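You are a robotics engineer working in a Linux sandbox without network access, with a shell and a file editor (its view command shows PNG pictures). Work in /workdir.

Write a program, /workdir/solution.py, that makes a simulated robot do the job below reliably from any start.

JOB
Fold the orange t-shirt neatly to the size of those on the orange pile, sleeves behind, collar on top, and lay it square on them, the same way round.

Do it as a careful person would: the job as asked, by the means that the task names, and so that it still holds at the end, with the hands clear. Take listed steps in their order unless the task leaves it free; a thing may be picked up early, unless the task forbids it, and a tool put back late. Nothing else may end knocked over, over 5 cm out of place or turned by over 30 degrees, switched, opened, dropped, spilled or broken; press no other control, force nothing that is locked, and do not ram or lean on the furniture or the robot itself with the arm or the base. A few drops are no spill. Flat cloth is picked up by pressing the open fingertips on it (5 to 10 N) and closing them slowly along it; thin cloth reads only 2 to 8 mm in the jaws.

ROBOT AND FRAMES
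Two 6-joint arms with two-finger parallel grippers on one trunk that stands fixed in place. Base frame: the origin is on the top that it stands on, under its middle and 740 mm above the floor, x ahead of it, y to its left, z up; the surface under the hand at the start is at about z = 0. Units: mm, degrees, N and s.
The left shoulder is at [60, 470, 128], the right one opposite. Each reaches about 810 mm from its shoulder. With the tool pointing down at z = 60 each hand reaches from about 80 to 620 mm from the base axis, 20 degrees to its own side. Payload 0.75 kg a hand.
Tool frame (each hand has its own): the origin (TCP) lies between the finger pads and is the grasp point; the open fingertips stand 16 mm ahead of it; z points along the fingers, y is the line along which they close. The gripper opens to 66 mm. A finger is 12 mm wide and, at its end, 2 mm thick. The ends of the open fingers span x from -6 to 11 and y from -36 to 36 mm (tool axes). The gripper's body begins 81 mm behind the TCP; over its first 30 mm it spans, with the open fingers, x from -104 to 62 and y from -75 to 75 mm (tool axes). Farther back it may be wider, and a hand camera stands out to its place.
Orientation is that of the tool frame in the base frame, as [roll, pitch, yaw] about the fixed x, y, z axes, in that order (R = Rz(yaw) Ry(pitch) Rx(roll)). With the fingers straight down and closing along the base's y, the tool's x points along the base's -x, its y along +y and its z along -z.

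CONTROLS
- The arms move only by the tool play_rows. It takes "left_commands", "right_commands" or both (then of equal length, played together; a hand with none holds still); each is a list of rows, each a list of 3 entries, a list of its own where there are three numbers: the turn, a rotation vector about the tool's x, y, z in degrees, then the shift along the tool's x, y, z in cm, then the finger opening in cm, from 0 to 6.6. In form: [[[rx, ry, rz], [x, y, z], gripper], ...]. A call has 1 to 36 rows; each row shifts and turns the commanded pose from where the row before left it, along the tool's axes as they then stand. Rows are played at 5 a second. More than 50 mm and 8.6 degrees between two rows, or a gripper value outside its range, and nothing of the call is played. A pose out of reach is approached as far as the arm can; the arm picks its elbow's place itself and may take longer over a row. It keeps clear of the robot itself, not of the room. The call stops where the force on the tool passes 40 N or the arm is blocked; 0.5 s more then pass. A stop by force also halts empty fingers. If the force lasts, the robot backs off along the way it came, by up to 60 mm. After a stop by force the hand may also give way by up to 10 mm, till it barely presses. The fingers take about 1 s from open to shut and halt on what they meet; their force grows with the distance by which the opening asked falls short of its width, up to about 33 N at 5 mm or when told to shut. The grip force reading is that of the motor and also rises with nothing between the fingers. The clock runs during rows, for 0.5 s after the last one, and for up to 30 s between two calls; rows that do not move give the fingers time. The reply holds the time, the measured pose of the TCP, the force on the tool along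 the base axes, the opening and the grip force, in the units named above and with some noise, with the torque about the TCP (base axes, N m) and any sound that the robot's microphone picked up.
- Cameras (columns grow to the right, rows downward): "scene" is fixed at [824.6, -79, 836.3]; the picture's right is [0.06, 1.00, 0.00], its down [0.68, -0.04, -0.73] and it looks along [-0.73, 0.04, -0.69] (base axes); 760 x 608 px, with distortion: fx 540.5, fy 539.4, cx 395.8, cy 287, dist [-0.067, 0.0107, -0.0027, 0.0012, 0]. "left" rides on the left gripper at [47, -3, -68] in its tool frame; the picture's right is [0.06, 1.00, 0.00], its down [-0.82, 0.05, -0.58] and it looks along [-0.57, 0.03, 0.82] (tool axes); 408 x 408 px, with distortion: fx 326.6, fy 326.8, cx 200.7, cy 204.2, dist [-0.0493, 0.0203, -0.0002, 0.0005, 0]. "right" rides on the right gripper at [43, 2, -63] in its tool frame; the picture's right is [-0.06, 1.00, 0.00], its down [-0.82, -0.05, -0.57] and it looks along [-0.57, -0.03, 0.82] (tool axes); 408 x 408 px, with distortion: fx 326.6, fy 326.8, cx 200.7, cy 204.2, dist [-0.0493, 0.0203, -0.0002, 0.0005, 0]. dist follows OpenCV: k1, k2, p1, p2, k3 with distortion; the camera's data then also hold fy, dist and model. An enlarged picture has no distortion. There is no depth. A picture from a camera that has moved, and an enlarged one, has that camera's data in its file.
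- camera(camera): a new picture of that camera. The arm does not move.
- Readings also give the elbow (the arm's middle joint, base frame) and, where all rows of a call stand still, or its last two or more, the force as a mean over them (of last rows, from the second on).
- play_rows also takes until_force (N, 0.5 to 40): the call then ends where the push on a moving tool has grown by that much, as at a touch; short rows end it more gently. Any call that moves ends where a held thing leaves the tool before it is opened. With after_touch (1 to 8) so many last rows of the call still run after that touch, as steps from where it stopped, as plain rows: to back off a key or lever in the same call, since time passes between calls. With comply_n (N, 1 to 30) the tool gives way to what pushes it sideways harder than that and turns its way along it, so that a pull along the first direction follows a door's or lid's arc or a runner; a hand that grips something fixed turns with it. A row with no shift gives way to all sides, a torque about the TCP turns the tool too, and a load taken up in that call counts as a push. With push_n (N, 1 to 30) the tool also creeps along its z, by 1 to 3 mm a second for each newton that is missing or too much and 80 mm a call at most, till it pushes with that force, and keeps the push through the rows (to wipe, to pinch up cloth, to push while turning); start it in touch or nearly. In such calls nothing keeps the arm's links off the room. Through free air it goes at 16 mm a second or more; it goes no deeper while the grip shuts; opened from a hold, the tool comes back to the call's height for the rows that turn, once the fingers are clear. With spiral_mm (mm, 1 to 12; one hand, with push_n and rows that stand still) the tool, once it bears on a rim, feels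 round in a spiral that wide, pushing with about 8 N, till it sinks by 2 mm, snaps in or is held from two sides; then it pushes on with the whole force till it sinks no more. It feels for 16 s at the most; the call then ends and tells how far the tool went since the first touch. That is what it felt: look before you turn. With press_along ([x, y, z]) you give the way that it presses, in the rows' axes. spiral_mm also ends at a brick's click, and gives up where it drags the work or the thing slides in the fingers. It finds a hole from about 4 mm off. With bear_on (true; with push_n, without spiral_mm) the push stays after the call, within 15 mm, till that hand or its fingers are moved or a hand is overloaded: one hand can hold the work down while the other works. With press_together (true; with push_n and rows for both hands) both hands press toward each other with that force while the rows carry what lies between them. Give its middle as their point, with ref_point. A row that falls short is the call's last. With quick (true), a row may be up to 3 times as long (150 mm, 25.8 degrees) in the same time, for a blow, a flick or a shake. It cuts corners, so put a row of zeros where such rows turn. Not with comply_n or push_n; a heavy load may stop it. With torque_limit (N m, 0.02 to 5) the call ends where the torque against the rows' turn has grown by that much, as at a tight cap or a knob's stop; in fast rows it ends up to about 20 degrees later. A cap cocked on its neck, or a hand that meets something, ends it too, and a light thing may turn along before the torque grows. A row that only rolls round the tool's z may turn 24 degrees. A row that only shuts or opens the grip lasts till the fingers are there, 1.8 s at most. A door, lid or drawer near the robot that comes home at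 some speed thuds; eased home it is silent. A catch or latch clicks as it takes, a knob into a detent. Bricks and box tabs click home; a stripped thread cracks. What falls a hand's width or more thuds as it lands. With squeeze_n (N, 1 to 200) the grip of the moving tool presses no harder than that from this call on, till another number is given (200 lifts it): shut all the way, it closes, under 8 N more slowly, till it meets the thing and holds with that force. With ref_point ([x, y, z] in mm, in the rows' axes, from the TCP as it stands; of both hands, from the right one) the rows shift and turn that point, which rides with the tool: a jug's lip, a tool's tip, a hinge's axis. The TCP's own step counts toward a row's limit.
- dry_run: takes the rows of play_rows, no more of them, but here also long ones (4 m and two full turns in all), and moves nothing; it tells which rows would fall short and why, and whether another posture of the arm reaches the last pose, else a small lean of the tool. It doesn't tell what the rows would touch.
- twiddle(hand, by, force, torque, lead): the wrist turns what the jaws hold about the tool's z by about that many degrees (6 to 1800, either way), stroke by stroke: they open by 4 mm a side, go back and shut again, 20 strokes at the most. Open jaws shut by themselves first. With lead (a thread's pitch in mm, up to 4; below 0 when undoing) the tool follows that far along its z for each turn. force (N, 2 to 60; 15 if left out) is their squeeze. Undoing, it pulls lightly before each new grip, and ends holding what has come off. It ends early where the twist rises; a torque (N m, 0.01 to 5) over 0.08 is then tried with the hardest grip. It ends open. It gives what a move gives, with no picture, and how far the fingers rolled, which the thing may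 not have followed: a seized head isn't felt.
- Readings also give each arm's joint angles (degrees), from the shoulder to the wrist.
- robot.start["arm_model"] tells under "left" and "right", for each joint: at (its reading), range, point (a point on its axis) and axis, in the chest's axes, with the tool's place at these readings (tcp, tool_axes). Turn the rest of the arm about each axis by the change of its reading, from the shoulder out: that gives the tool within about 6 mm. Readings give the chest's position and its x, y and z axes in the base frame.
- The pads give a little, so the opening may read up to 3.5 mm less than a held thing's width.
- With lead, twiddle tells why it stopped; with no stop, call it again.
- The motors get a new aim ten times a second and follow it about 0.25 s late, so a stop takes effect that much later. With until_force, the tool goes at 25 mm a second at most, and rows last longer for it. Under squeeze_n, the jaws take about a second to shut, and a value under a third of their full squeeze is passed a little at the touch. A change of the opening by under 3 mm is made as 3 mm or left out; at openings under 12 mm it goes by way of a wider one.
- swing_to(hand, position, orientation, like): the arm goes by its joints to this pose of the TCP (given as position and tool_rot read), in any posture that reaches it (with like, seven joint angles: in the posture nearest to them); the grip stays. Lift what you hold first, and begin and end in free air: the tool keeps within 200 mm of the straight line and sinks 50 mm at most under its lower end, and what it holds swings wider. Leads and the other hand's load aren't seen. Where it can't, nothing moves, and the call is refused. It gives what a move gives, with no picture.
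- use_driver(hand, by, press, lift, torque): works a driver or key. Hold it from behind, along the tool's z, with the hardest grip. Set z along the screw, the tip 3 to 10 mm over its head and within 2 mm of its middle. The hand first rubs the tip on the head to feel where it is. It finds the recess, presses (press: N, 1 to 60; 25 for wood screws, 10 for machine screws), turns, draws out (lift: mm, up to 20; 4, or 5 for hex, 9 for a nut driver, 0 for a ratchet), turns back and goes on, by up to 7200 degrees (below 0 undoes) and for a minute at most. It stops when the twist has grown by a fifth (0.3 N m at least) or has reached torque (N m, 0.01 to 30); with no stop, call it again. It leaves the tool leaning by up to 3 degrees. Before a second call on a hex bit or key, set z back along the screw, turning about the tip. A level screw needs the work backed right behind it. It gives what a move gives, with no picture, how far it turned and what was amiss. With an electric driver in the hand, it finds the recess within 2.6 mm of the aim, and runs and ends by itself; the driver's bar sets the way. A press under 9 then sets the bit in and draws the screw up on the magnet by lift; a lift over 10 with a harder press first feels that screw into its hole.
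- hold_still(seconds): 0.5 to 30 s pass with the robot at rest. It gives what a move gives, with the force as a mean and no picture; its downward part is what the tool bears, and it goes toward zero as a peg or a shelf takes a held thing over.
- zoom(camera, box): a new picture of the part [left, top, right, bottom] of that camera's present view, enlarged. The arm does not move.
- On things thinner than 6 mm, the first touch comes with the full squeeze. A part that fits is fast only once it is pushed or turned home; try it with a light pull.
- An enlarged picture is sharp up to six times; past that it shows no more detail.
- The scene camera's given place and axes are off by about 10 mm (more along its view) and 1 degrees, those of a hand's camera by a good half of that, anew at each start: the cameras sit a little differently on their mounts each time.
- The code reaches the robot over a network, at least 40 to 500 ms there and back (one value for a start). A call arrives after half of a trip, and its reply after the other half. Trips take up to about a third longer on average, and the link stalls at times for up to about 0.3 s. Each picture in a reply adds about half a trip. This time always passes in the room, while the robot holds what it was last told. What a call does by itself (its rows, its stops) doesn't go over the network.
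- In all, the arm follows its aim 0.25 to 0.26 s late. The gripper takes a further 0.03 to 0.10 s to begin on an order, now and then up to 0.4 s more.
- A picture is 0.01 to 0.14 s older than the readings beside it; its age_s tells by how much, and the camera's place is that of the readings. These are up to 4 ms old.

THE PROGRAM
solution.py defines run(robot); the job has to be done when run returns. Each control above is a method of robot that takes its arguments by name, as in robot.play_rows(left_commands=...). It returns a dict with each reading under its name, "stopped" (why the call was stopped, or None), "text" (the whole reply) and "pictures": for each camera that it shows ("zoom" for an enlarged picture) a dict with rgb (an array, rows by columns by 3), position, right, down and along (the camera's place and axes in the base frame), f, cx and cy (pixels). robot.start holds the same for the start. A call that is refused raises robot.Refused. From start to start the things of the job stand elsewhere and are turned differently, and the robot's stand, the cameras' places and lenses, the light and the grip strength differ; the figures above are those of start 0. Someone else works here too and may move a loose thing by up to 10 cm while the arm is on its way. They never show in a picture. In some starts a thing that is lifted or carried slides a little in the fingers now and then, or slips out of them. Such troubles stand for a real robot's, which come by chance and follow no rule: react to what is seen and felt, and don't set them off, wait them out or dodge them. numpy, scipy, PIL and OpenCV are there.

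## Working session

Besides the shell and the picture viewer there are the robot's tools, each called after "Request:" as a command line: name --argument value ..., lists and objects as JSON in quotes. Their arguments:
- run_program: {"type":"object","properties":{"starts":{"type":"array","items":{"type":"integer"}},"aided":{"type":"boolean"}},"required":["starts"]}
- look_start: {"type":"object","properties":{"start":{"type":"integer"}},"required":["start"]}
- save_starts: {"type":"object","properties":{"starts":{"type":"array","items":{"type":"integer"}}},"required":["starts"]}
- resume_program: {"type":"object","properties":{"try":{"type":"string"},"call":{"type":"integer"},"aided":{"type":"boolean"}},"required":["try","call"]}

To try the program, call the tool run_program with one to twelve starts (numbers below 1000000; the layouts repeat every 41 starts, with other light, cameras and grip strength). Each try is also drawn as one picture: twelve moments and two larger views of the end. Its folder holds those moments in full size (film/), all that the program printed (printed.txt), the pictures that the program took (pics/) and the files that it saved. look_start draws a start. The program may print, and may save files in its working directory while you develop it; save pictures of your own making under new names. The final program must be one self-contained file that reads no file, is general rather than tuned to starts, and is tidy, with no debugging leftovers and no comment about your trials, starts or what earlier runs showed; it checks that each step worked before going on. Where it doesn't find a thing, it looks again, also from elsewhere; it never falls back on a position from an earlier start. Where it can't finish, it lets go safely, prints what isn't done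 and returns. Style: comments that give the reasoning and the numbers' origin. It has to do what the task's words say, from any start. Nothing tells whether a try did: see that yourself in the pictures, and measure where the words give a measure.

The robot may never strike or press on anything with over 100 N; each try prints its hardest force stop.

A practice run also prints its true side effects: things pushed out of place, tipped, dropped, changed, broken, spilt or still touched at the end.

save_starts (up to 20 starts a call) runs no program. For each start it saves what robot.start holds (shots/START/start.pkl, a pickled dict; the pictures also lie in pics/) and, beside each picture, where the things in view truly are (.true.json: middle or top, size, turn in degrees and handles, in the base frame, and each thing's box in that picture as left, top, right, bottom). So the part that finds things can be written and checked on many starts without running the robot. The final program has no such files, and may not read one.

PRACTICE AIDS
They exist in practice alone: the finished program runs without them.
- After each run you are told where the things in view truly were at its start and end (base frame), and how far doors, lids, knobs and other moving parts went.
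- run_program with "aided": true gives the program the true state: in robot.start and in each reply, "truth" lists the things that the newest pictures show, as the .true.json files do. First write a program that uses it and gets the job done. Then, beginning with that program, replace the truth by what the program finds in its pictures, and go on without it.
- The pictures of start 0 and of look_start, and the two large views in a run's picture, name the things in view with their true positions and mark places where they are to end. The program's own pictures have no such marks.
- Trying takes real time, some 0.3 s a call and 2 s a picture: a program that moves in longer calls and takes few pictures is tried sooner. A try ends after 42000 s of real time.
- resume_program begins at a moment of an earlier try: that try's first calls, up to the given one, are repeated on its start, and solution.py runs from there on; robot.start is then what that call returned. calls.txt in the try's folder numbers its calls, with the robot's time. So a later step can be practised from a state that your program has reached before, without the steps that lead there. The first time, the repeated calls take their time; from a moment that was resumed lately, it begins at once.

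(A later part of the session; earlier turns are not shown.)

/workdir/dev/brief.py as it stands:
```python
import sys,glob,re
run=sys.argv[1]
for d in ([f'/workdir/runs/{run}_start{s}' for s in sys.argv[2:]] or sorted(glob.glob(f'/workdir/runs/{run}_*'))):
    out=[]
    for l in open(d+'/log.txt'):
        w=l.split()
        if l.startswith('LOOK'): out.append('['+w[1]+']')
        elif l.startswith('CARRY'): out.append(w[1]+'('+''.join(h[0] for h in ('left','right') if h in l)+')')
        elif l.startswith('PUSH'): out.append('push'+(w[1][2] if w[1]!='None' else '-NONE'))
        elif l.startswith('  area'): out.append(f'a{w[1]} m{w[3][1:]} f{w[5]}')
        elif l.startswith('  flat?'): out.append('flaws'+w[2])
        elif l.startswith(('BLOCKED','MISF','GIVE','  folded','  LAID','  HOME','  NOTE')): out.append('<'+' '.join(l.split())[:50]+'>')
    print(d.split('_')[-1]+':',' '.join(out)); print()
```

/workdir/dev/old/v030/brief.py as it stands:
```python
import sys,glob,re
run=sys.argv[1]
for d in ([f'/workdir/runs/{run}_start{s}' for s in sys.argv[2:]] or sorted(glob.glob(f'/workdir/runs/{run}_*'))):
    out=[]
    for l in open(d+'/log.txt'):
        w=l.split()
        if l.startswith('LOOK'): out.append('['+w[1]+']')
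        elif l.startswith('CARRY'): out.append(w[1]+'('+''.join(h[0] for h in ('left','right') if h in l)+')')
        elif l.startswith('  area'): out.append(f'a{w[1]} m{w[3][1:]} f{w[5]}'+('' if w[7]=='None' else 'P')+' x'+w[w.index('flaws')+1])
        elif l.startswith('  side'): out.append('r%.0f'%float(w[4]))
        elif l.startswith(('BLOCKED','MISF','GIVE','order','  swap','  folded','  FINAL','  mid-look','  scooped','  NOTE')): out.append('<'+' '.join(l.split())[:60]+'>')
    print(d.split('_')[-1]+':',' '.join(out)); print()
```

```bash
cd /workdir/dev; cat a.py g.py
```

```text
# ---------------------------------------------------------------------------
# Taking hold of cloth and carrying it
# ---------------------------------------------------------------------------

HOVER_Z = 85.0     # fingertips clear a heap
AIM_Z = 28.0       # here the lag of the soft joints is read and made up for
PRESS_Z = -3.0     # the cloth is met at 3 mm and the arm gives about 1 mm a newton: 5 to 10 N
PRESS_SLIDE = 5.0  # under that push the soft joints let the fingertips slide this far outward
FELT_MOST = 11.0   # the table is felt up to 7 mm higher than reckoned
LANDING_PACE = 16.0  # mm a row, for the last step down to the table
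EMPTY = 1.0        # shut jaws read 0, and 2 to 8 mm with cloth


def solve_path(hand, way, skew, flip, level, give, hover_z):
    """(strain, postures) that hover over the way's first row and go through all its rows, or None.
    The jaws are alike both ways round; flip -1 is the way round opposite to the rows' heading."""
    path, strains = [], []
    for *point, yaw, lean, tilt in [[*way[0, :2], way[0, 2] + hover_z, *way[0, 3:]], *way]:
        wish = (yaw + skew + 90 * (1 - flip), flip * lean, flip * tilt)
        q = posture(hand, np.array(point), wish[0], level or len(path) < 2, *wish[1:])
        if q is None or (path and np.abs(q - path[-1]).max() > 110):
            return None
        strains.append(1 - forward(hand, q)[3][:, 2] @ tool_axes(*wish)[:, 2])
        if path and strains[-1] > 1 - np.cos(np.radians(give)):
            return None
        path.append(q)
    path = np.array(path)
    if not allowed(hand, np.vstack([between(a, b, 4) for a, b in zip(path, path[1:])]), leeway=5).all():
        return None
    return 3 * strains[1] + strains[-1] + np.mean(strains) + np.abs(path[:, 5]).max() / 1500 + abs(skew) / 100, path


def touches(hand, path, box, postures=slice(None), parts=slice(None)):
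    """Whether these parts of the arm come within 5 mm of a box on the table, in these postures of the path."""
    centres = balls(hand, path[postures])[..., parts, :]
    beyond = np.concatenate([np.abs(box.local(centres[..., :2])) - (box.length / 2, box.width / 2),
                             centres[..., 2:] - box.top], -1)
    return (distance(np.maximum(beyond, 0), 0) < BALL_RADII[parts] + 5).any()


class Carry:
    """One grip with one or both hands, and the way that the fingertips go from there."""

    def __init__(self, ways, opening=44.0, pace=ROW_MM, skews=(0, 25, -25), level=False, give=180.0, hover_z=HOVER_Z,
                 boxes=()):
        """ways: for each hand rows of x, y, z, the heading of the ridge in its jaws, lean and tilt.
        skews: by how much the ridge may be turned where the arm could not reach otherwise.
        level: the tilt is kept all the way. give: by how many degrees the fingers may point otherwise.
        boxes: things to keep clear of, each as the arguments of touches after the postures."""
        self.ways = {hand: np.pad(way, ((0, 0), (0, 6 - way.shape[1]))) for hand, way in ways.items()}
        self.opening, self.pace = opening, pace
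        self.footprint = None  # points round where the cloth will lie
        self.paths, self.strain = {}, np.inf
        choices = []
        for hand, way in self.ways.items():
            found = []
            for skew in skews:
                if min((strain for strain, _ in found), default=1) > 0.6 or (len(ways) == 2 and len(skews) > 3):
                    found += filter(None, (solve_path(hand, way, skew, flip, level, give, hover_z) for flip in (1, -1)))
            found = [(strain, path) for strain, path in found if not any(touches(hand, path, *box) for box in boxes)]
            if not found:
                return
            choices.append(found)
        for chosen in sorted(product(*choices), key=lambda chosen: sum(strain for strain, _ in chosen)):
            paths = {hand: path for hand, (_, path) in zip(ways, chosen)}
            if len(ways) == 1 or arm_gap(paths) > ARM_GAP:
                self.paths, self.strain = paths, sum(strain for strain, _ in chosen)
                return

    @property
    def possible(self):
        return np.isfinite(self.strain)

    def postures(self, number):
        """Number 0 hovers, number 1 is at the first row."""
        return {hand: path[number] for hand, path in self.paths.items()}

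    def __len__(self):
        return 1 + len(next(iter(self.ways.values())))


def easiest(carries):
    return min((carry for carry in carries if carry and carry.possible), key=lambda carry: carry.strain, default=None)


def first_possible(costs, build, traits, tries=30):
    """The cheapest candidate that the arms can carry out. Those whose traits are less than 1
    from a failed one's would likely fail too, and so move down the list."""
    ranks = costs.copy()
    for _ in range(tries):
        number = np.argmin(ranks)
        if np.isinf(ranks[number]):
            break
        carry = build(number)
        if carry and carry.possible:
            carry.strain += costs[number] / 30
            return carry
        ranks[distance(traits, traits[number]) < 1] += 8
        ranks[number] = np.inf
    return None


def pinch_strain(hand, points, yaws):
    """For many points at once: by how much the hand must lean to pinch there; inf where it cannot."""
    leans = np.arange(-45.0, 46, 15)
    strain = np.full(len(points), np.inf)
    for flip in (0, 180):
        axes = tool_axes(np.asarray(yaws, float)[..., None] + flip, leans)
        good = reaches(hand, lifted(points, 0.0)[:, None], axes, 36)
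        strain = np.minimum(strain, np.where(good, 3 - 3 * np.cos(np.radians(leans)), np.inf).min(1))
    return strain


def smooth(corners, spacing=70.0):
    """Rows along a polyline, no more than spacing mm and 45 degrees of heading apart."""
    corners = np.array(corners, float)
    rows = [corners[0]]
    for a, b in zip(corners, corners[1:]):
        count = max(1, distance(a[:3], b[:3]) / spacing, np.abs(a - b)[3:4].sum() / 45)
        rows += list(between(a, b, int(np.ceil(count))))
    return np.array(rows)


def hover(arms, carry):
    hands = list(carry.paths)
    for hand in HANDS:
        if hand not in hands:
            arms.go_park(hand)
    for order in (hands, hands[::-1], hands):
        if all(arms.travel(hand, carry.paths[hand][0], carry.opening) for hand in order):
            return
        arms.go_park()
    raise Blocked('no way to the cloth')


def check_grip(arms, hands):
    if min(arms.width(hand) for hand in hands) < EMPTY:
        raise Blocked('no cloth in the fingers')


def shut(arms, postures):
    arms.play([(postures, 0.0, ROW_MM)])
    arms.holding = set(postures)
    check_grip(arms, postures)


def press_z(hand, q):
    """The arm is the stiffer the nearer to its foot it presses."""
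    return np.interp(distance(fingertip(hand, q)[:2], SHOULDER[hand][:2]), [230, 420], [0, PRESS_Z])


def pinch(arms, carry):
    hover(arms, carry)
    down = carry.postures(1)
    over = {hand: shifted(hand, q, [0, 0, AIM_Z]) for hand, q in down.items()}
    arms.play([(over, None, 30)])
    pressed = {}
    for hand, q in down.items():
        lag = np.clip(fingertip(hand, over[hand]) - arms.tip(hand), -10, 10)
        inward = unit(SHOULDER[hand][:2] - arms.tip(hand)[:2])
        pressed[hand] = shifted(hand, q, lag + [*PRESS_SLIDE * inward, press_z(hand, q)])
    arms.play([(pressed, None, 14)])
    shut(arms, pressed)
    log('pinched', [(h, arms.tip(h), fingertip(h, down[h]), arms.width(h)) for h in down])  #D


def follow(arms, carry, first=2, last=None):
    heights = np.min([way[:, 2] for way in carry.ways.values()], 0)
    arms.play([(carry.postures(number), None, carry.pace if heights[number - 1] > 16 else LANDING_PACE)
               for number in range(first, last or len(carry))])
    check_grip(arms, carry.paths)


def feel_table(arms, postures):
    """Sets the fingertips down where they should just meet the table, and tells how much higher they do."""
    over = {hand: shifted(hand, q, [0, 0, 22]) for hand, q in postures.items()}
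    arms.play([(over, None, 20)])
    lags = {hand: np.clip(fingertip(hand, q) - arms.tip(hand), -10, 10) for hand, q in over.items()}
    arms.play([({hand: shifted(hand, q, lags[hand] + [0, 0, press_z(hand, q) + 1]) for hand, q in postures.items()}, None, 10)])
    felt = {hand: (arms.tip(hand) - fingertip(hand, q))[2] for hand, q in postures.items()}
    log('  felt', felt)  #D
    if max(felt.values()) > FELT_MOST:
        raise Blocked('the fingertips came down on something')
    return felt


def glide(arms, stretches, rises, pace, most=(np.inf, np.inf)):
    """Follows lists of postures, each hand higher by its rise. After each list the soft joints' lag
    is read and made up for. most: how far a hand may lag and ride up. Returns the last aims."""
    lags = {hand: np.array([0, 0, 2.0]) for hand in rises}
    for stretch in stretches:
        aims = [{hand: shifted(hand, q, lags[hand] + [0, 0, rises[hand]]) for hand, q in postures.items()}
                for postures in stretch]
        arms.play([(postures, None, pace) for postures in aims])
        for hand, q in stretch[-1].items():
            short = fingertip(hand, q) + [0, 0, rises[hand]] - arms.tip(hand)
            if np.hypot(*short[:2]) > most[0] or -short[2] > most[1]:
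                raise Blocked('the fingertips are held up')
            lags[hand] += np.array([0.5, 0.5, 0.8]) * np.clip(short, -8, 8)
    return aims[-1]


def let_go(arms, hands, opening, outs=None):
    """Opens a little, so as not to shove the cloth, draws the fingers out of it and rises.
    outs: each hand's way out; along its fingers if not given."""
    def next_step(postures, choices):
        postures = dict(postures)
        for hand, q in postures.items():
            postures[hand] = next((choice for choice in choices(hand, q) if allowed(hand, choice, 10)
                                   and arms.keeps_apart({**postures, hand: choice})), q)
        return postures

    def ways_out(hand, q):
        out = outs[hand] if outs else np.array([0, 0, 4]) - 26 * forward(hand, q)[3][:, 2]
        return [shifted(hand, q, part * out) for part in (1, 0.6)]

    def ways_up(hand, q):
        # Where the arm is too short to rise straight, it swings up from the shoulder.
        return [shifted(hand, q, [0, 0, 65]), q - [0, 7, 0, 0, 0, 0], shifted(hand, q, [0, 0, 30])]

    here = {hand: arms.aim(hand) for hand in hands}
    free = next_step(here, ways_out)
    arms.holding = set()
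    with suppress(Blocked):
        arms.play([(here, opening, ROW_MM)])
    with suppress(Blocked):
        arms.play([(free, None, 18), (next_step(free, ways_up), None, 30)])


def pinch_and_carry(arms, carry):
    pinch(arms, carry)
    follow(arms, carry)
    let_go(arms, list(carry.paths), carry.opening - 16)


def release(arms, hands, opening):
    """Lets go; cloth that a stopped move has left hanging is lowered first."""
    for hand in sorted(arms.holding):
        tip, lowered = arms.tip(hand), None
        if tip[2] > 130 and arms.width(hand) > EMPTY:
            lowered = posture(hand, np.r_[tip[:2], 100.0], heading(-forward(hand, arms.aim(hand))[3][:, 0]))
        if lowered is not None and len(arms.route(hand, lowered, floor=60.0) or ()) == 1:
            with suppress(Blocked):
                arms.play([({hand: lowered}, None, 30)])
    let_go(arms, hands, opening)


# ---------------------------------------------------------------------------
# Where there is room
# ---------------------------------------------------------------------------

TO_ROBOT = np.minimum(distance(GRID, 0) - POLE_FOOT_RADIUS,
                      np.min([distance(GRID, SHOULDER[hand][:2]) for hand in HANDS], 0) - ARM_FOOT_RADIUS)
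EDGE_GAP = 10.0  # cloth that ends this far from the table's edge leaves a fingertip room to stand


class Room:
    """The free part of the table."""

    def __init__(self, pile, far_edge):
        x, y = GRID[..., 0], GRID[..., 1]
        self.pile, self.far_edge = pile, far_edge
        self.to_ends = np.minimum.reduce([x + 70, y - FREE_Y[0] - WALL_GAP, FREE_Y[1] - WALL_GAP - y])
        self.to_edge = np.minimum(far_edge - x, self.to_ends)
        self.to_things = np.minimum(signed_distance(polygon_mask(pile.corners())) - 8, TO_ROBOT)
        self.clearance = np.minimum(self.to_things, self.to_edge)

    def can_pinch(self, point):
        """Whether both open fingertips find the table there."""
        return point[0] < self.far_edge - 16

    def crowding(self, points, margin=25.0):
        """How much points (..., n, 2) lack of their margin to anything."""
        return (np.maximum(margin - map_value(self.clearance, points), 0)**2).mean(-1)**0.5


def placings(step=30.0, angle_step=15.0):
    """A grid of places and headings on the table: the places, the headings and their unit vectors."""
    x, y, angle = (part.ravel() for part in np.meshgrid(
        np.arange(30.0, 620, step), np.arange(-420.0, 421, step), np.arange(0.0, 360, angle_step)))
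    return np.c_[x, y], angle, directions_of(angle)


def placed(shape, places, directions):
    """A shape (n, 2) at each of the places, its x along each of the directions."""
    lefts = directions[..., ::-1] * (-1, 1)
    return places[..., None, :] + shape[..., :1] * directions[..., None, :] + shape[..., 1:] * lefts[..., None, :]


def stretch(hand, points, easy=570.0):
    """How far points lie beyond where the hand reaches with its fingers about down."""
    far = distance(points, SHOULDER[hand][:2])
    return np.maximum(far - easy, 0) + np.maximum(230 - far, 0)


# ---------------------------------------------------------------------------
# Spreading the shirt
# ---------------------------------------------------------------------------

HANG_Z = 535.0   # the shirt's longest line, from a hem corner to the far sleeve, hangs free
LAY_Z = 12.0
# Where on the pattern the corners are pinched. For the last lay the jaws take only the hem's very
# edge, since a deeper bite leaves a ridge along it.
HEM_GRIP, HEM_OPENING = np.array([8.0, 140.0]), 36.0
CORNER_GRIP, CUFF_GRIP = np.array([17.0, 140.0]), np.array([322.0, 225.0])
PRINT = np.array([[268.0, 0.0], [325.0, 0.0]])  # the print's light and dark part
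HEM_DROP, CUFF_DROP, ENDS_DROP = 420.0, 345.0, 290.0  # how far the shirt hangs below each pair of grips
CHANGE_OF_HANDS = 60.0  # what an extra lay costs, in the measure of the other costs


def nearest_alike(yaw, wanted):
    """The jaws are alike both ways round: yaw or its opposite, whichever is nearer to wanted."""
    return wanted + wrap(2 * (yaw - wanted)) / 2


def tip_near(mask, point, size=40.0):
    """Where to pinch the cloth's tip at point, and the heading in which the tip points."""
    cells = GRID[mask].astype(float)
    grip = cells[distance(cells, point) < size].mean(0)
    return grip, heading(grip - cells[distance(cells, point) < 2 * size].mean(0))


def corner_near(mask, point, outward):
    """The mask's point near this one that stands out most in the given direction."""
    points = outline(mask)
    away = distance(points, point)
    points = points[away < away.min() + 45]
    return points[np.argmax(points @ outward)]


def farthest_pair(mask):
    points = outline(mask)[::3]
    spans = distance(points[:, None], points)
    return points[list(np.unravel_index(spans.argmax(), spans.shape))]


def plan_line(room, grip, yaw, surface=0.0):
    """One hand hangs the shirt up by grip and lays it down in a line, so that its lowest corner trails."""
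    places, angles, directions = placings()
    line = placed(np.array([[x, y] for x in np.linspace(-260, 290, 10) for y in (-70, 0, 70)]), places, directions)
    tails, ends = places - 260 * directions, places + 260 * directions
    shared = 2 * room.crowding(line) + 0.02 * distance(tails, grip) + 0.5 * np.maximum(np.abs(ends[:, 1]) - 430, 0)
    traits = np.c_[places / 50, 3 * directions]
    options = []
    for hand in HANDS:
        turned = yaw + np.array([0.0, 30, -30, 60, -60, 90])
        strains = pinch_strain(hand, np.tile(grip, (6, 1)), turned) + np.abs(turned - yaw) / 100
        if np.isinf(strains.min()):
            continue
        # The run-up may come in at an angle, where the arm would not reach straight behind the line.
        bends = np.array([0.0, -35, 35, -70, 70])
        run_ups = tails - 150 * directions_of(angles + bends[:, None])
        reaches = distance(run_ups, SHOULDER[hand][:2])
        run_up_costs = (0.05 * np.abs(bends)[:, None] + 0.3 * np.maximum(reaches - 620, 0) + 1000 * (reaches > 670)
                        + 0.2 * np.maximum(70 - map_value(room.to_things, run_ups), 0)
                        + 0.6 * np.maximum(150 - distance(run_ups, 0), 0))
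        starts = run_ups[run_up_costs.argmin(0), np.arange(len(angles))]
        costs = (shared + run_up_costs.min(0) + 0.3 * stretch(hand, ends)
                 + 0.3 * stretch(other(hand), tails + 70 * directions))

        def build(n):
            # Up high the arm reaches farthest with the hand in line with it.
            first, top, last = (heading(point - SHOULDER[hand][:2]) for point in (grip, starts[n], ends[n]))
            first, last = nearest_alike(turned[strains.argmin()], first), nearest_alike(angles[n], last)
            carry = Carry({hand: smooth([
                [*grip, surface, first], [*grip, surface + 110, first], [*(grip + starts[n]) / 2, 400, top],
                [*starts[n], HANG_Z, top], [*tails[n], HANG_Z - 40, top],
                [*(tails[n] + 130 * directions[n]), HANG_Z - 120, top],
                [*(ends[n] - 30 * directions[n]), 45, last], [*ends[n], LAY_Z, last]], 120)},
                skews=(0,), boxes=[(room.pile, slice(3 if surface else 0, None))])
            carry.footprint = line[n]
            return carry
        options.append(first_possible(costs, build, traits))
    return easiest(options)


class Lays:
    """Ways in which both hands lift the shirt by two grips, stretch it and lay it down, trailing."""

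    def __init__(self, room, grips, span, drop, sides=(1, -1), opening=44.0):
        """The cloth hangs down by drop. The hands lead toward the given sides of the line
        from the first grip to the second (1: its left)."""
        self.room, self.grips, self.span, self.drop, self.sides, self.opening = room, grips, span, drop, sides, opening

    def best(self, costs, ends, angles, run=None):
        """The best of the lays that end at ends, leading along angles, after a run of that length."""
        directions = directions_of(angles)
        starts = ends - (run or self.drop + 50) * directions
        costs = costs + 0.5 * np.maximum(110 - distance(starts, 0), 0)
        options = []
        for first_hand in HANDS:
            # Lines are headings from the right hand to the left one; past 115 degrees off y the arms would cross.
            line_now = 90 + wrap(heading(SIDE[first_hand] * (self.grips[0] - self.grips[1])) - 90)
            within = all(min(pinch_strain(hand, np.tile(grip, (3, 1)), line_now + np.array([0, 25, -25]))) < np.inf
                         and self.room.can_pinch(grip) for hand, grip in zip((first_hand, other(first_hand)), self.grips))
            for side in self.sides if within and abs(line_now - 90) < 115 else ():
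                lines = 90 + wrap(angles + 90 * side * SIDE[first_hand] - 90)
                halves = self.span / 2 * directions_of(lines)
                stretches = np.array([stretch(hand, at + SIDE[hand] * halves, easy)
                                      for hand in HANDS for at, easy in ((starts, 620), (ends, 570))])
                effort = 0.03 * np.abs(lines - line_now) + 0.05 * np.abs(lines - 90) + 0.3 * stretches.sum(0)
                carry = first_possible(np.where((np.abs(lines - 90) < 110) & (stretches < 130).all(0), costs + effort, np.inf),
                                       lambda n: self._carry(line_now, lines[n], starts[n], ends[n]),
                                       np.c_[ends / 50, 3 * directions])
                if carry:
                    carry.side = side
                    carry.released = [carry.ways[hand][-1, :2] for hand in (first_hand, other(first_hand))]
                    options.append(carry)
        return easiest(options)

    def _carry(self, line_now, line, start, end):
        middle, apart_now, high = np.mean(self.grips, 0), distance(*self.grips), self.drop + 10
        direction = unit(end - start)
        # A shallow touch-down makes the cloth trail instead of piling up.
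        poses = smooth([[*middle, 0, line_now, apart_now], [*middle, 90, line_now, apart_now],
                        [*(middle + start) / 2, 0.75 * high, (line_now + line) / 2, self.span],
                        [*start, high, line, self.span], [*(start + 0.28 * (end - start)), high - 70, line, self.span],
                        [*(end - 30 * direction), 40, line, self.span], [*end, LAY_Z, line, self.span]], 80)
        offsets = lifted(poses[:, 4:] / 2 * directions_of(poses[:, 3]), 0.0)
        carry = Carry({hand: np.c_[poses[:, :3] + SIDE[hand] * offsets, poses[:, 3]] for hand in HANDS}, self.opening,
                      boxes=[(self.room.pile,)])
        carry.direction = direction
        carry.footprint = placed(np.array([[x, y * max(200, self.span / 2)] for x in (20, 20 - self.drop)
                                           for y in (-1, 1)]), end, direction)
        return carry

    def anywhere(self, by_cuffs=False):
        """Wherever there is room; by the cuffs, so that the hem can best be taken next."""
        places, angles, directions = placings()
        shape = np.array([[x, y] for x in np.linspace(-0.5, 0.5, 7) * self.drop for y in np.linspace(-245, 245, 7)])
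        costs = 2 * self.room.crowding(placed(shape, places, directions))
        ends = places + (self.drop / 2 - 20) * directions
        if by_cuffs:
            near = costs < costs.min() + 70
            costs[~near] = np.inf
            costs[near] += np.minimum(hem_access(ends[near] - (CUFF_GRIP - HEM_GRIP)[0] * directions[near], angles[near]),
                                      CHANGE_OF_HANDS)
        return self.best(costs, ends, angles)

    def onto(self, lie):
        """The lay by the hem's corners that leaves the shirt lying so."""
        held = np.array([[HEM_GRIP[0] + self.opening / 2, 0.0]])
        return self.best(np.zeros(1), lie.unfolded(held), np.array([lie.angle + 180]))

    def crosswise(self):
        """A short lay that leaves the hem about along x, so that the hands can change corners."""
        ends, angles, directions = placings(20.0, 10.0)
        shape = np.array([[x, y] for x in (20, -80, -180, -280) for y in np.linspace(-160, 160, 5)])
        across = (np.abs(directions[:, 0]) < 0.3) & (np.abs(ends[:, 1]) < 250)
        ends, angles, directions = ends[across], angles[across], directions[across]
        costs = 2 * self.room.crowding(placed(shape, ends, directions)) + hem_access(ends, angles + 180)
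        return self.best(costs, ends, angles, run=260.0)


def hem_access(middles, angles):
    """How awkward it is to take the hem of shirts that lie back up, collar toward angles, with the
    left hand at the left corner, as the last lay needs it; inf where that cannot be done."""
    costs = np.where(np.abs(wrap(angles)) < 106, 0.05 * np.abs(wrap(angles)), np.inf)
    for hand in HANDS:
        good = np.isfinite(costs)
        corners = middles[good] + SIDE[hand] * (HEM_GRIP[1] + 8) * directions_of(angles[good] + 90)
        costs[good] += 20 * np.min([pinch_strain(hand, corners, angles[good] + 90 + skew) + abs(skew) / 100
                                    for skew in (0, 25, -25)], 0)
    return costs


def facing(lie, marks, back_up):
    """1 if the part of the shirt before the fold has its front up, else -1.
    marks: where the print's two parts are seen, if they are. back_up: it was laid so."""
    beyond = lie.beyond(lie.unfolded(PRINT))
    for mark, spot, past in zip(marks, lie.on_table(PRINT), beyond):
        if mark is not None and distance(mark, spot) < 70 and abs(past) > 20:
            return -np.sign(past)
    if back_up:
        return -1
    return np.sign(beyond[np.argmax(np.abs(beyond))]) * (1 if all(mark is None for mark in marks) else -1)


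def corner_grip(lie, mask, corner, grip):
    """Where to pinch a corner of the pattern: grip, moved as far as the mask shows the corner to be off."""
    at, inside, pinched = lie.on_table(np.array([corner, corner + 20 * unit(PATTERN_MIDDLE - corner), grip]))
    return corner_near(mask, at, unit(at - inside)) + pinched - at


def flaws(lie, mask, far_edge):
    """By how many mm the shirt's outline departs from the flat pattern's. A tucked sleeve does
    not count, and a pleat at the hem counts little, since both end up inside."""
    edge = [[x, y] for x in np.linspace(40, 230, 6) for y in (-HEM[1], HEM[1])] + [[22, y] for y in (-120, -60, 0, 60, 120)]
    edge += [mirrored(point, side) for point in (NECK_SIDE, NECK, (NECK_SIDE + SHOULDER_SEAM) / 2) for side in (1, -1)]
    edge = lie.unfolded(np.array(edge))
    return max(map_value(signed_distance(mask), edge[edge[:, 0] < far_edge]).max(),
               lie.outline_distance(outline(mask)).max() - 15)
```

```bash
cd /workdir/dev; cat u.py w.py
```

```text
# ---------------------------------------------------------------------------
# Sliding the pile
# ---------------------------------------------------------------------------
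# The pile may lie where the shirt has to be spread, or where only one arm reaches. So it is slid
# aside, or within reach of both, and back to its place in the end. Pushed by two open fingertips
# it moves like a car: straight on or in a bend, but hardly sideways.

PUSH_Z = 1.5         # any higher, and the fingertips would slip in between the shirts
PUSH_RUN = 32.0      # they come down this far behind the pile
PUSH_LEANS = (16.0, 24.0, 32.0)  # the least lean keeps the tips down best; more keeps the hand off the top shirt
SPIN_RADIUS = 105.0  # how far from its middle the pile bears on the table, on average
HOPELESS = 36.0      # in pushes, the cost of a pose that leads nowhere
# A lattice of poses: x, y and heading.
LATTICE_FROM, LATTICE_STEP, LATTICE_SHAPE = np.array([-120.0, -700.0, 0.0]), np.array([20.0, 20.0, 10.0]), (42, 71, 36)
LATTICE = LATTICE_FROM + LATTICE_STEP * np.moveaxis(np.indices(LATTICE_SHAPE), 0, -1)


def lattice_cells(poses):
    cells = np.rint((poses - LATTICE_FROM) / LATTICE_STEP).astype(np.int32)
    return np.ravel_multi_index(tuple(np.moveaxis(cells, -1, 0)), LATTICE_SHAPE, mode=('clip', 'clip', 'wrap'))


def lattice_value(values, poses):
    cells = np.moveaxis((poses - LATTICE_FROM) / LATTICE_STEP, -1, 0)
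    return ndimage.map_coordinates(values.reshape(LATTICE_SHAPE), cells, order=1, mode='grid-wrap')


def composed(poses, local):
    """Poses (..., n, 3) given in the axes of other poses (..., 3), in the table's axes."""
    return np.concatenate([placed(local[..., :2], poses[..., :2], directions_of(poses[..., 2])),
                           poses[..., None, 2:] + local[..., 2:]], -1)


@cache
def push_reach(hand):
    """Whether the hand can push, at each pose of the lattice."""
    axes = [tool_axes(LATTICE[0, 0, :, 2] + 90 * (1 - flip), flip * lean) for flip in (1, -1) for lean in PUSH_LEANS[::2]]
    return np.any([reaches(hand, lifted(LATTICE[..., :2], PUSH_Z), each, 36) for each in axes], 0).ravel()


class Pushes:
    """A set of pushes on the pile's four sides, in its own axes."""

    def __init__(self, pile, lengths, swings, slants, count):
        """swings: how far it turns. slants: its course off the side's normal; at more than
        about 10 degrees the fingertips would slip along the cloth."""
        face, length, swing, slant = (part.reshape(-1, 1) for part in np.meshgrid([0, 90, 180, 270], lengths, swings, slants))
        depth, breadth = np.where(face % 180 == 0, [[[pile.length]], [[pile.width]]], [[[pile.width]], [[pile.length]]]) / 2
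        # To turn the pile, the force has to pass its middle on the outside of the bend.
        aside = -SPIN_RADIUS**2 * np.radians(swing) / length - depth * np.tan(np.radians(slant))
        most = breadth - FULLY_OPEN / 2 - 18
        parts = np.r_[0, np.linspace(0, 1, count)]
        chords = length * parts * np.sinc(swing * parts / 360)
        ways = np.dstack([chords[..., None] * directions_of(face + slant + swing * parts / 2), swing * parts])
        contacts = np.dstack(np.broadcast_arrays(-depth - PUSH_RUN * (np.arange(count + 1) == 0), np.clip(aside, -most, most), 0))
        fingers = composed(ways + face[..., None] * (0, 0, 1), contacts[:, :, None])[:, :, 0]
        good = (np.abs(aside) < most + 15)[:, 0]
        self.ways, self.fingers = ways[good, 2:], fingers[good]
        self.costs = (1 + length / 600 + (slant / 10)**2 + 0.3 * (aside / 70)**2)[good, 0]
        # A long push misses by about a step of the lattice.
        self.doubts = np.minimum(length / 300 + np.abs(swing) / 120, 1)[good, 0]


class Haul:
    """How many pushes it takes from every pose of the pile to a goal, misses included."""

    def __init__(self, room, pile, shirt, goal_costs):
        """shirt: a box to keep clear of, or None. goal_costs rates poses; inf where they are no goal."""
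        self.shirt, self.goal_costs, self.visited = shirt, goal_costs, []
        to_shirt = signed_distance(polygon_mask(shirt.corners())) if shirt else np.full(TO_ROBOT.shape, 999.0)
        # On a short table the pile may stand out over the far edge a little.
        to_far = room.far_edge - GRID[..., 0]
        clearance = np.minimum.reduce([TO_ROBOT, room.to_ends + 15, to_far + np.clip(590 - room.far_edge, 0, 85)])
        gaps = np.ravel([map_value(clearance, placed(pile.rim(), part[..., :2], directions_of(part[..., 2]))).min(-1)
                         for part in LATTICE])
        if shirt:
            gaps = np.minimum(gaps, pile.gaps(LATTICE, shirt).ravel() - 8)
        on_table = (room.far_edge - LATTICE[..., 0] > 55).ravel()
        self.risks = np.where((gaps > -16) & on_table, (np.maximum(25 - gaps, 0) / 22)**2, np.inf)
        free = map_value(np.minimum.reduce([TO_ROBOT - 25, room.to_ends + 15, to_far - 15, to_shirt - 25]), LATTICE[..., :2]) > 0
        self.pushable = [free.ravel() & push_reach(hand) for hand in HANDS]

        pushes = Pushes(pile, [20, 40, 70, 110, 160, 220], [0, 10, -10, 20, -20, 40, -40, 60, -60], [0], 5)
        states = np.nonzero(np.isfinite(self.risks))[0]
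        poses = LATTICE.reshape(-1, 3)
        moves = []
        for chunk in np.array_split(states, 1 + len(states) // 200):
            costs, ends = self._outcomes(poses[chunk], pushes)
            moves.append((chunk, np.float32(costs), np.int32(lattice_cells(ends))))
        goals = goal_costs(poses[states])
        self.further, values = np.full((2, len(self.risks)), HOPELESS, np.float32)
        for _ in range(24):
            values[states] = np.minimum(goals, self.further[states])
            self.blurred = ndimage.gaussian_filter(values.reshape(LATTICE_SHAPE), (0.8, 0.8, 0.5), mode='wrap').ravel()
            at_risk = self.blurred - values
            for chunk, costs, ends in moves:
                self.further[chunk] = (costs + values[ends] + pushes.doubts * at_risk[ends]).min(1, initial=HOPELESS)

    def _outcomes(self, poses, pushes):
        """For each of the poses and each push: its cost, and the pose after it."""
        ways = composed(poses[:, None], pushes.ways)
        fingers = lattice_cells(composed(poses[:, None], pushes.fingers))
        possible = np.any([pushable[fingers].all(-1) for pushable in self.pushable], 0)
        return np.where(possible, pushes.costs + self.risks[lattice_cells(ways)].max(-1), np.inf), ways[:, :, -1]

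    def remaining(self, poses):
        return lattice_value(self.blurred, poses)

    def next_push(self, pile):
        """The Carry of the best push from here, with the pose that it should lead to; or None."""
        pushes = Pushes(pile, np.arange(16.0, 235, 12), np.arange(-60.0, 61, 4), [0, 5, -5], 11)
        (costs,), (ends,) = self._outcomes(pile.pose[None], pushes)
        # The lattice may promise more than the arms can do; they must not go to and fro for that.
        self.visited.append(pile.pose)
        again = sum((distance(ends[:, :2], pose[:2]) < 35) & (np.abs(wrap(ends[:, 2] - pose[2])) < 10) for pose in self.visited)
        values = np.minimum(self.goal_costs(ends), lattice_value(self.further, ends) + 1.5 * again)
        totals = costs + values + pushes.doubts * np.maximum(self.remaining(ends) - values, 0)

        def build(n):
            poses = composed(pile.pose, pushes.fingers[n])
            # The fingers are to touch the pile, the rest of the hand is not.
            boxes = [(pile, 2, slice(len(HAND_BALLS) - 2))] + [(self.shirt,)] * bool(self.shirt)
            for lean in PUSH_LEANS:
                way = np.c_[lifted(poses[:, :2], 0.0), poses[:, 2], np.full(len(poses), lean)]
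                if carry := easiest(Carry({hand: way}, FULLY_OPEN, 20.0, (0,), level=True, give=9.0, hover_z=125.0, boxes=boxes)
                                    for hand in HANDS):
                    carry.leads_to = ends[n]
                    log('  push to', ends[n], 'total %.1f' % totals[n], 'lean', lean)  #D
                    return carry
            return None

        traits = pushes.fingers[:, (0, -1)].reshape(-1, 6) / 25
        return first_possible(np.where(totals < HOPELESS - 6, 8 * totals, np.inf), build, traits, tries=60)


def push(arms, carry):
    (hand, path), = carry.paths.items()
    hover(arms, carry)
    felt = feel_table(arms, carry.postures(1))
    count = np.clip(distance(*carry.ways[hand][[2, -1], :2]) // 45, 1, 5)
    stretches = [[1, 2], *np.array_split(np.arange(3, len(path)), int(count))]
    glide(arms, [[carry.postures(number) for number in stretch] for stretch in stretches],
          {hand: felt[hand] + PUSH_Z}, carry.pace, most=(32, 9))
    let_go(arms, [hand], FULLY_OPEN, {hand: np.r_[-24 * toward(carry.ways[hand][-1, 3]), 12]})


# ---------------------------------------------------------------------------
# Onto the pile
# ---------------------------------------------------------------------------
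# Hung from one hand a folded shirt falls apart, and dragged it shoves the pile's top shirt off.
# So each hand slides a finger under one side, near the collar, and holds all layers there.

SCOOP_TILT, SCOOP_OPENING = -55.0, 60.0  # any flatter, and the finger rail would meet the table
SCOOP_RUN, SCOOP_DEPTH = 24.0, 36.0      # the lower finger glides from this far outside to this far under
# From the lower fingertip to the middle between both, forward and up.
SCOOP_AHEAD, SCOOP_RISE = (SCOOP_OPENING / 2 + 1) * toward(-SCOOP_TILT)
FROM_FOLD = 135.0  # the hem's half still reaches well between the fingers
TAUT = 11.0        # each hand draws this far outward, or the shirt sags between them
# The fold's end droops, by about 80 mm. On this arc it meets the pile's edge whatever its droop, and is
# then drawn taut. Rows of how far the grips are from that edge, and how high over the pile; at the
# last height the lower finger can drop, as the jaws open, without dragging the pile.
LAY_ARC = np.array([[35, 145], [45, 112], [72, 82], [102, 60], [118, 44], [FROM_FOLD - 5, 31]])
PATS_AT = (-62.0, -24.0, 18.0)  # along the shirt, where the fold and the sleeves puff it up


def plan_transfer(stack, mask, pile):
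    """The Carry that takes the folded shirt from the table onto the pile, or None."""
    spine = stack.point(np.array([FROM_FOLD - stack.length / 2, 0.0]))
    first = heading(stack.up)
    last = first + wrap(heading(pile.up) - first)
    fold_end = pile.centre - (stack.length + pile.length) / 4 * pile.up
    arc = [[*(fold_end + along * pile.up), pile.top + high, last] for along, high in LAY_ARC]
    poses = np.vstack([[*spine, 70, first], [*(spine - 20 * stack.up), 140, first],
                       smooth([[*(spine - 30 * stack.up), arc[0][2], first], arc[0]], 80), arc[1:]])
    ways = {}
    for side in (1, -1):
        out = side * left_of(stack.up)
        reach = edge_at(mask, spine, out) - SCOOP_AHEAD
        rows = [[*(spine + (reach + step) * out), SCOOP_RISE, first] for step in (SCOOP_RUN, -SCOOP_DEPTH)]
        rows += [[*((x, y) + side * (reach - SCOOP_DEPTH + TAUT * (z > 70)) * toward(angle + 90)), z, angle]
                 for x, y, z, angle in poses]
        ways['left' if out[1] > 0 else 'right'] = np.c_[np.array(rows) + [0, 0, 0, 90 * side - 90],
                                                        np.tile([0, SCOOP_TILT], (len(rows), 1))]
    return easiest([Carry(ways, SCOOP_OPENING, 22.0, (0,), give=20.0, boxes=[(pile, slice(5))])])


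def plan_pats(pile, along):
    """Both hands' open fingers, laid low, press the shirt on the pile flat from both sides."""
    options = []
    for lean in (50.0, 38.0):
        ways = {}
        for side in (1, -1):
            inward = -side * left_of(pile.up)
            tip = pile.point(np.array([along, side * 36.0]))
            ways['left' if inward[1] < 0 else 'right'] = np.array(
                [[*tip, pile.top + high, heading(inward), lean] for high in (9, 75)])
        options.append(Carry(ways, FULLY_OPEN, 16.0, (0,), level=True, give=12.0, hover_z=70.0))
    return next((carry for carry in options if carry.possible), None)


def transfer_costs(stack, pile, poses):
    """For many poses of the pile: below 1 where both hands can lay the shirt on it, even if a push
    should miss by a few centimetres, else inf."""
    ups = directions_of(poses[:, 2])
    # The hands need the room at the shirt's sides, so the pile has to stay behind them.
    behind = FROM_FOLD - stack.length / 2 - stack.local(placed(pile.rim(), poses[:, :2], ups))[..., 0].max(-1)
    # An arm reaches the start of the arc while its wrist is less than 600 mm from its shoulder.
    wrists = placed(np.array([[LAY_ARC[0, 0] - pile.length / 2, -230.0 * SIDE[hand]] for hand in HANDS]), poses[:, :2], ups)
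    spans = distance(wrists, [SHOULDER[hand][:2] for hand in HANDS]).max(-1)
    costs = np.max([(65 - behind) / 23, (spans - 520) / 65, (42 - pile.gaps(poses, stack)) / 26,
                    np.abs(wrap(poses[:, 2] - stack.pose[2])) / 36], 0)
    return np.where(costs < 1, costs, np.inf)


def scoop(arms, carry):
    hover(arms, carry)
    felt = feel_table(arms, carry.postures(1))
    # A tilted finger jams if it presses while it slides, so it keeps 2 mm above the table.
    steps = [[{hand: shifted(hand, path[1], part * (carry.ways[hand][1] - carry.ways[hand][0])[:3])
               for hand, path in carry.paths.items()}] for part in np.linspace(0, 1, 6)]
    shut(arms, glide(arms, steps, {hand: height + 2 for hand, height in felt.items()}, 8))
    return felt


def transfer(arms, carry):
    felt = scoop(arms, carry)
    log('  scooped', {h: (arms.tip(h), arms.width(h)) for h in HANDS})  #D
    try:
        follow(arms, carry, 3, len(carry) - 5)
        glide(arms, [[carry.postures(number) for number in numbers] for numbers in ((-5,), (-4, -3), (-2,), (-1,))],
              felt, carry.pace)
        check_grip(arms, HANDS)
    except Blocked:
        # What a hand still holds goes back to the bare table, the way it came.
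        reached = 1 + np.argmin(distance(carry.ways['left'][:, :3], arms.tip('left')))
        arms.play([(carry.postures(number), None, carry.pace) for number in range(max(reached, 3), 2, -1)])
        raise
    let_go(arms, HANDS, 30.0, {hand: np.r_[55 * toward(way[-1, 3] + 90), 16] for hand, way in carry.ways.items()})


def pat(arms, pile):
    for along in PATS_AT:
        if carry := plan_pats(pile, along):
            with suppress(Blocked):
                hover(arms, carry)
                arms.play([(carry.postures(1), None, carry.pace), (carry.postures(2), None, 30)])
```

```bash
cd /workdir/dev; cat big.py; python brief.py 039 41 47 2>&1 | cut -c1-220 | head -150
```

```text
exec(open('/workdir/dev/looks.py').read().split("if __name__")[0])
def fine(f,centre=None,half=270,cell=0.7):
    D=pickle.load(open(f,'rb')); vs=[mkview(d) for d in D['views']]; z=D.get('z',CLOTH_Z)
    if D.get('tag')=='pile':
        centre=D['centre']; z=min(z,70.)
        for t in D['truth'] or []:
            if 'folded' in t['name']: centre=np.array(t['centre'][:2])
    if D.get('tag') in ('cross','pat'): z=26.
    if centre is None:
        _,p,T=load_look(f); o=outline(pieces(T.orange&~polygon_mask(p.corners(14)))[0]); centre=(o.min(0)+o.max(0))/2
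    P=lifted(plane_grid((-half,half),(-half,half),cell)+centre,z); acc=0; W=1e-9
    for v in vs:
        r=distance(P,v.position); w=((v.sample(v.unhidden().astype(np.float32),P)>0.99)*((v.position[2]-z)/r)**8*(400/r)**2)**3
        acc=acc+w[...,None]*v.sample(v.rgb,P); W=W+w
    im=show(acc/W[...,None])
    q=lambda p:tuple(int(a) for a in (im.shape[0]-1-(np.array(p[:2])-centre+half)/cell)[::-1])
    for t in D['truth'] or []:
        if 'own_corners' in t:
            for k,c in enumerate(t['own_corners']): cv2.circle(im,q(c),3,(255,0,0) if k<2 else (0,0,255),-1)
            cv2.circle(im,q(t['neck']),3,(0,160,0),-1)
        if 'folded' in t['name']:
            cv2.polylines(im,[np.int32([q(c) for c in Stack(np.array(t['centre'][:2]),toward(t['yaw']+90.),189,229,0).corners()])],True,(0,255,255) if t['centre'][2]>20 else (0,120,120),1)
    if D.get('tag')!='pile':
        for g in D.get('marks',[]): cv2.drawMarker(im,q(g),(0,0,0),cv2.MARKER_CROSS,8)
    for k in range(-7,8): cv2.line(im,q(centre+(20*k,half)),q(centre+(20*k,half-6-6*(k%5==0))),(0,0,0)); cv2.line(im,q(centre+(half,20*k))+np.array([0,16]),q(centre+(half-6-6*(k%5==0),20*k))+np.array([0,16]),(0,0,0))
    cv2.putText(im,f.split('runs/')[1][:-4].replace('_start',' ').replace('/look',':')+' '+str(D.get('tag')),(3,14),0,.5,(255,0,0),1)
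    return im
if __name__=='__main__':
    # big.py cell half cols RUN_startS:look ...
    cell,half,cols=float(sys.argv[1]),float(sys.argv[2]),int(sys.argv[3]); ims=[]
    for a in sys.argv[4:]:
        d,ns=a.split(':')
        for n in ns.split(','): ims.append(fine(f'/workdir/runs/{d}/look{int(n):02d}.pkl',None,half,cell))
    save('/tmp/a.png',tile(ims,cols))
start41: [1] [2] pushr [3] pushl [4] pushr [5] pushr [6] pushr [7] a29 m.46 f1 hang(l) [8] a40 m.56 f1 hang(l) [9] a59 m.71 f1 ends(lr) [10] a96 m.96 f-1 cuffs(lr) [11] a109 m.96 f-1 across(lr) [12] a93 m.85 f-1 hem(lr) 

start47: [1] [2] pushr [3] a30 m.59 f1 hang(l) [4] a40 m.57 f1 hang(l) [5] a49 m.68 f1 hang(l) [6] a48 m.66 f1 hang(l) [7] a47 m.65 f-1 hang(l) [8] a41 m.59 f-1 hang(l) [9] a47 m.65 f1 hang(l) [10] a56 m.72 f-1 ends(lr) 
```

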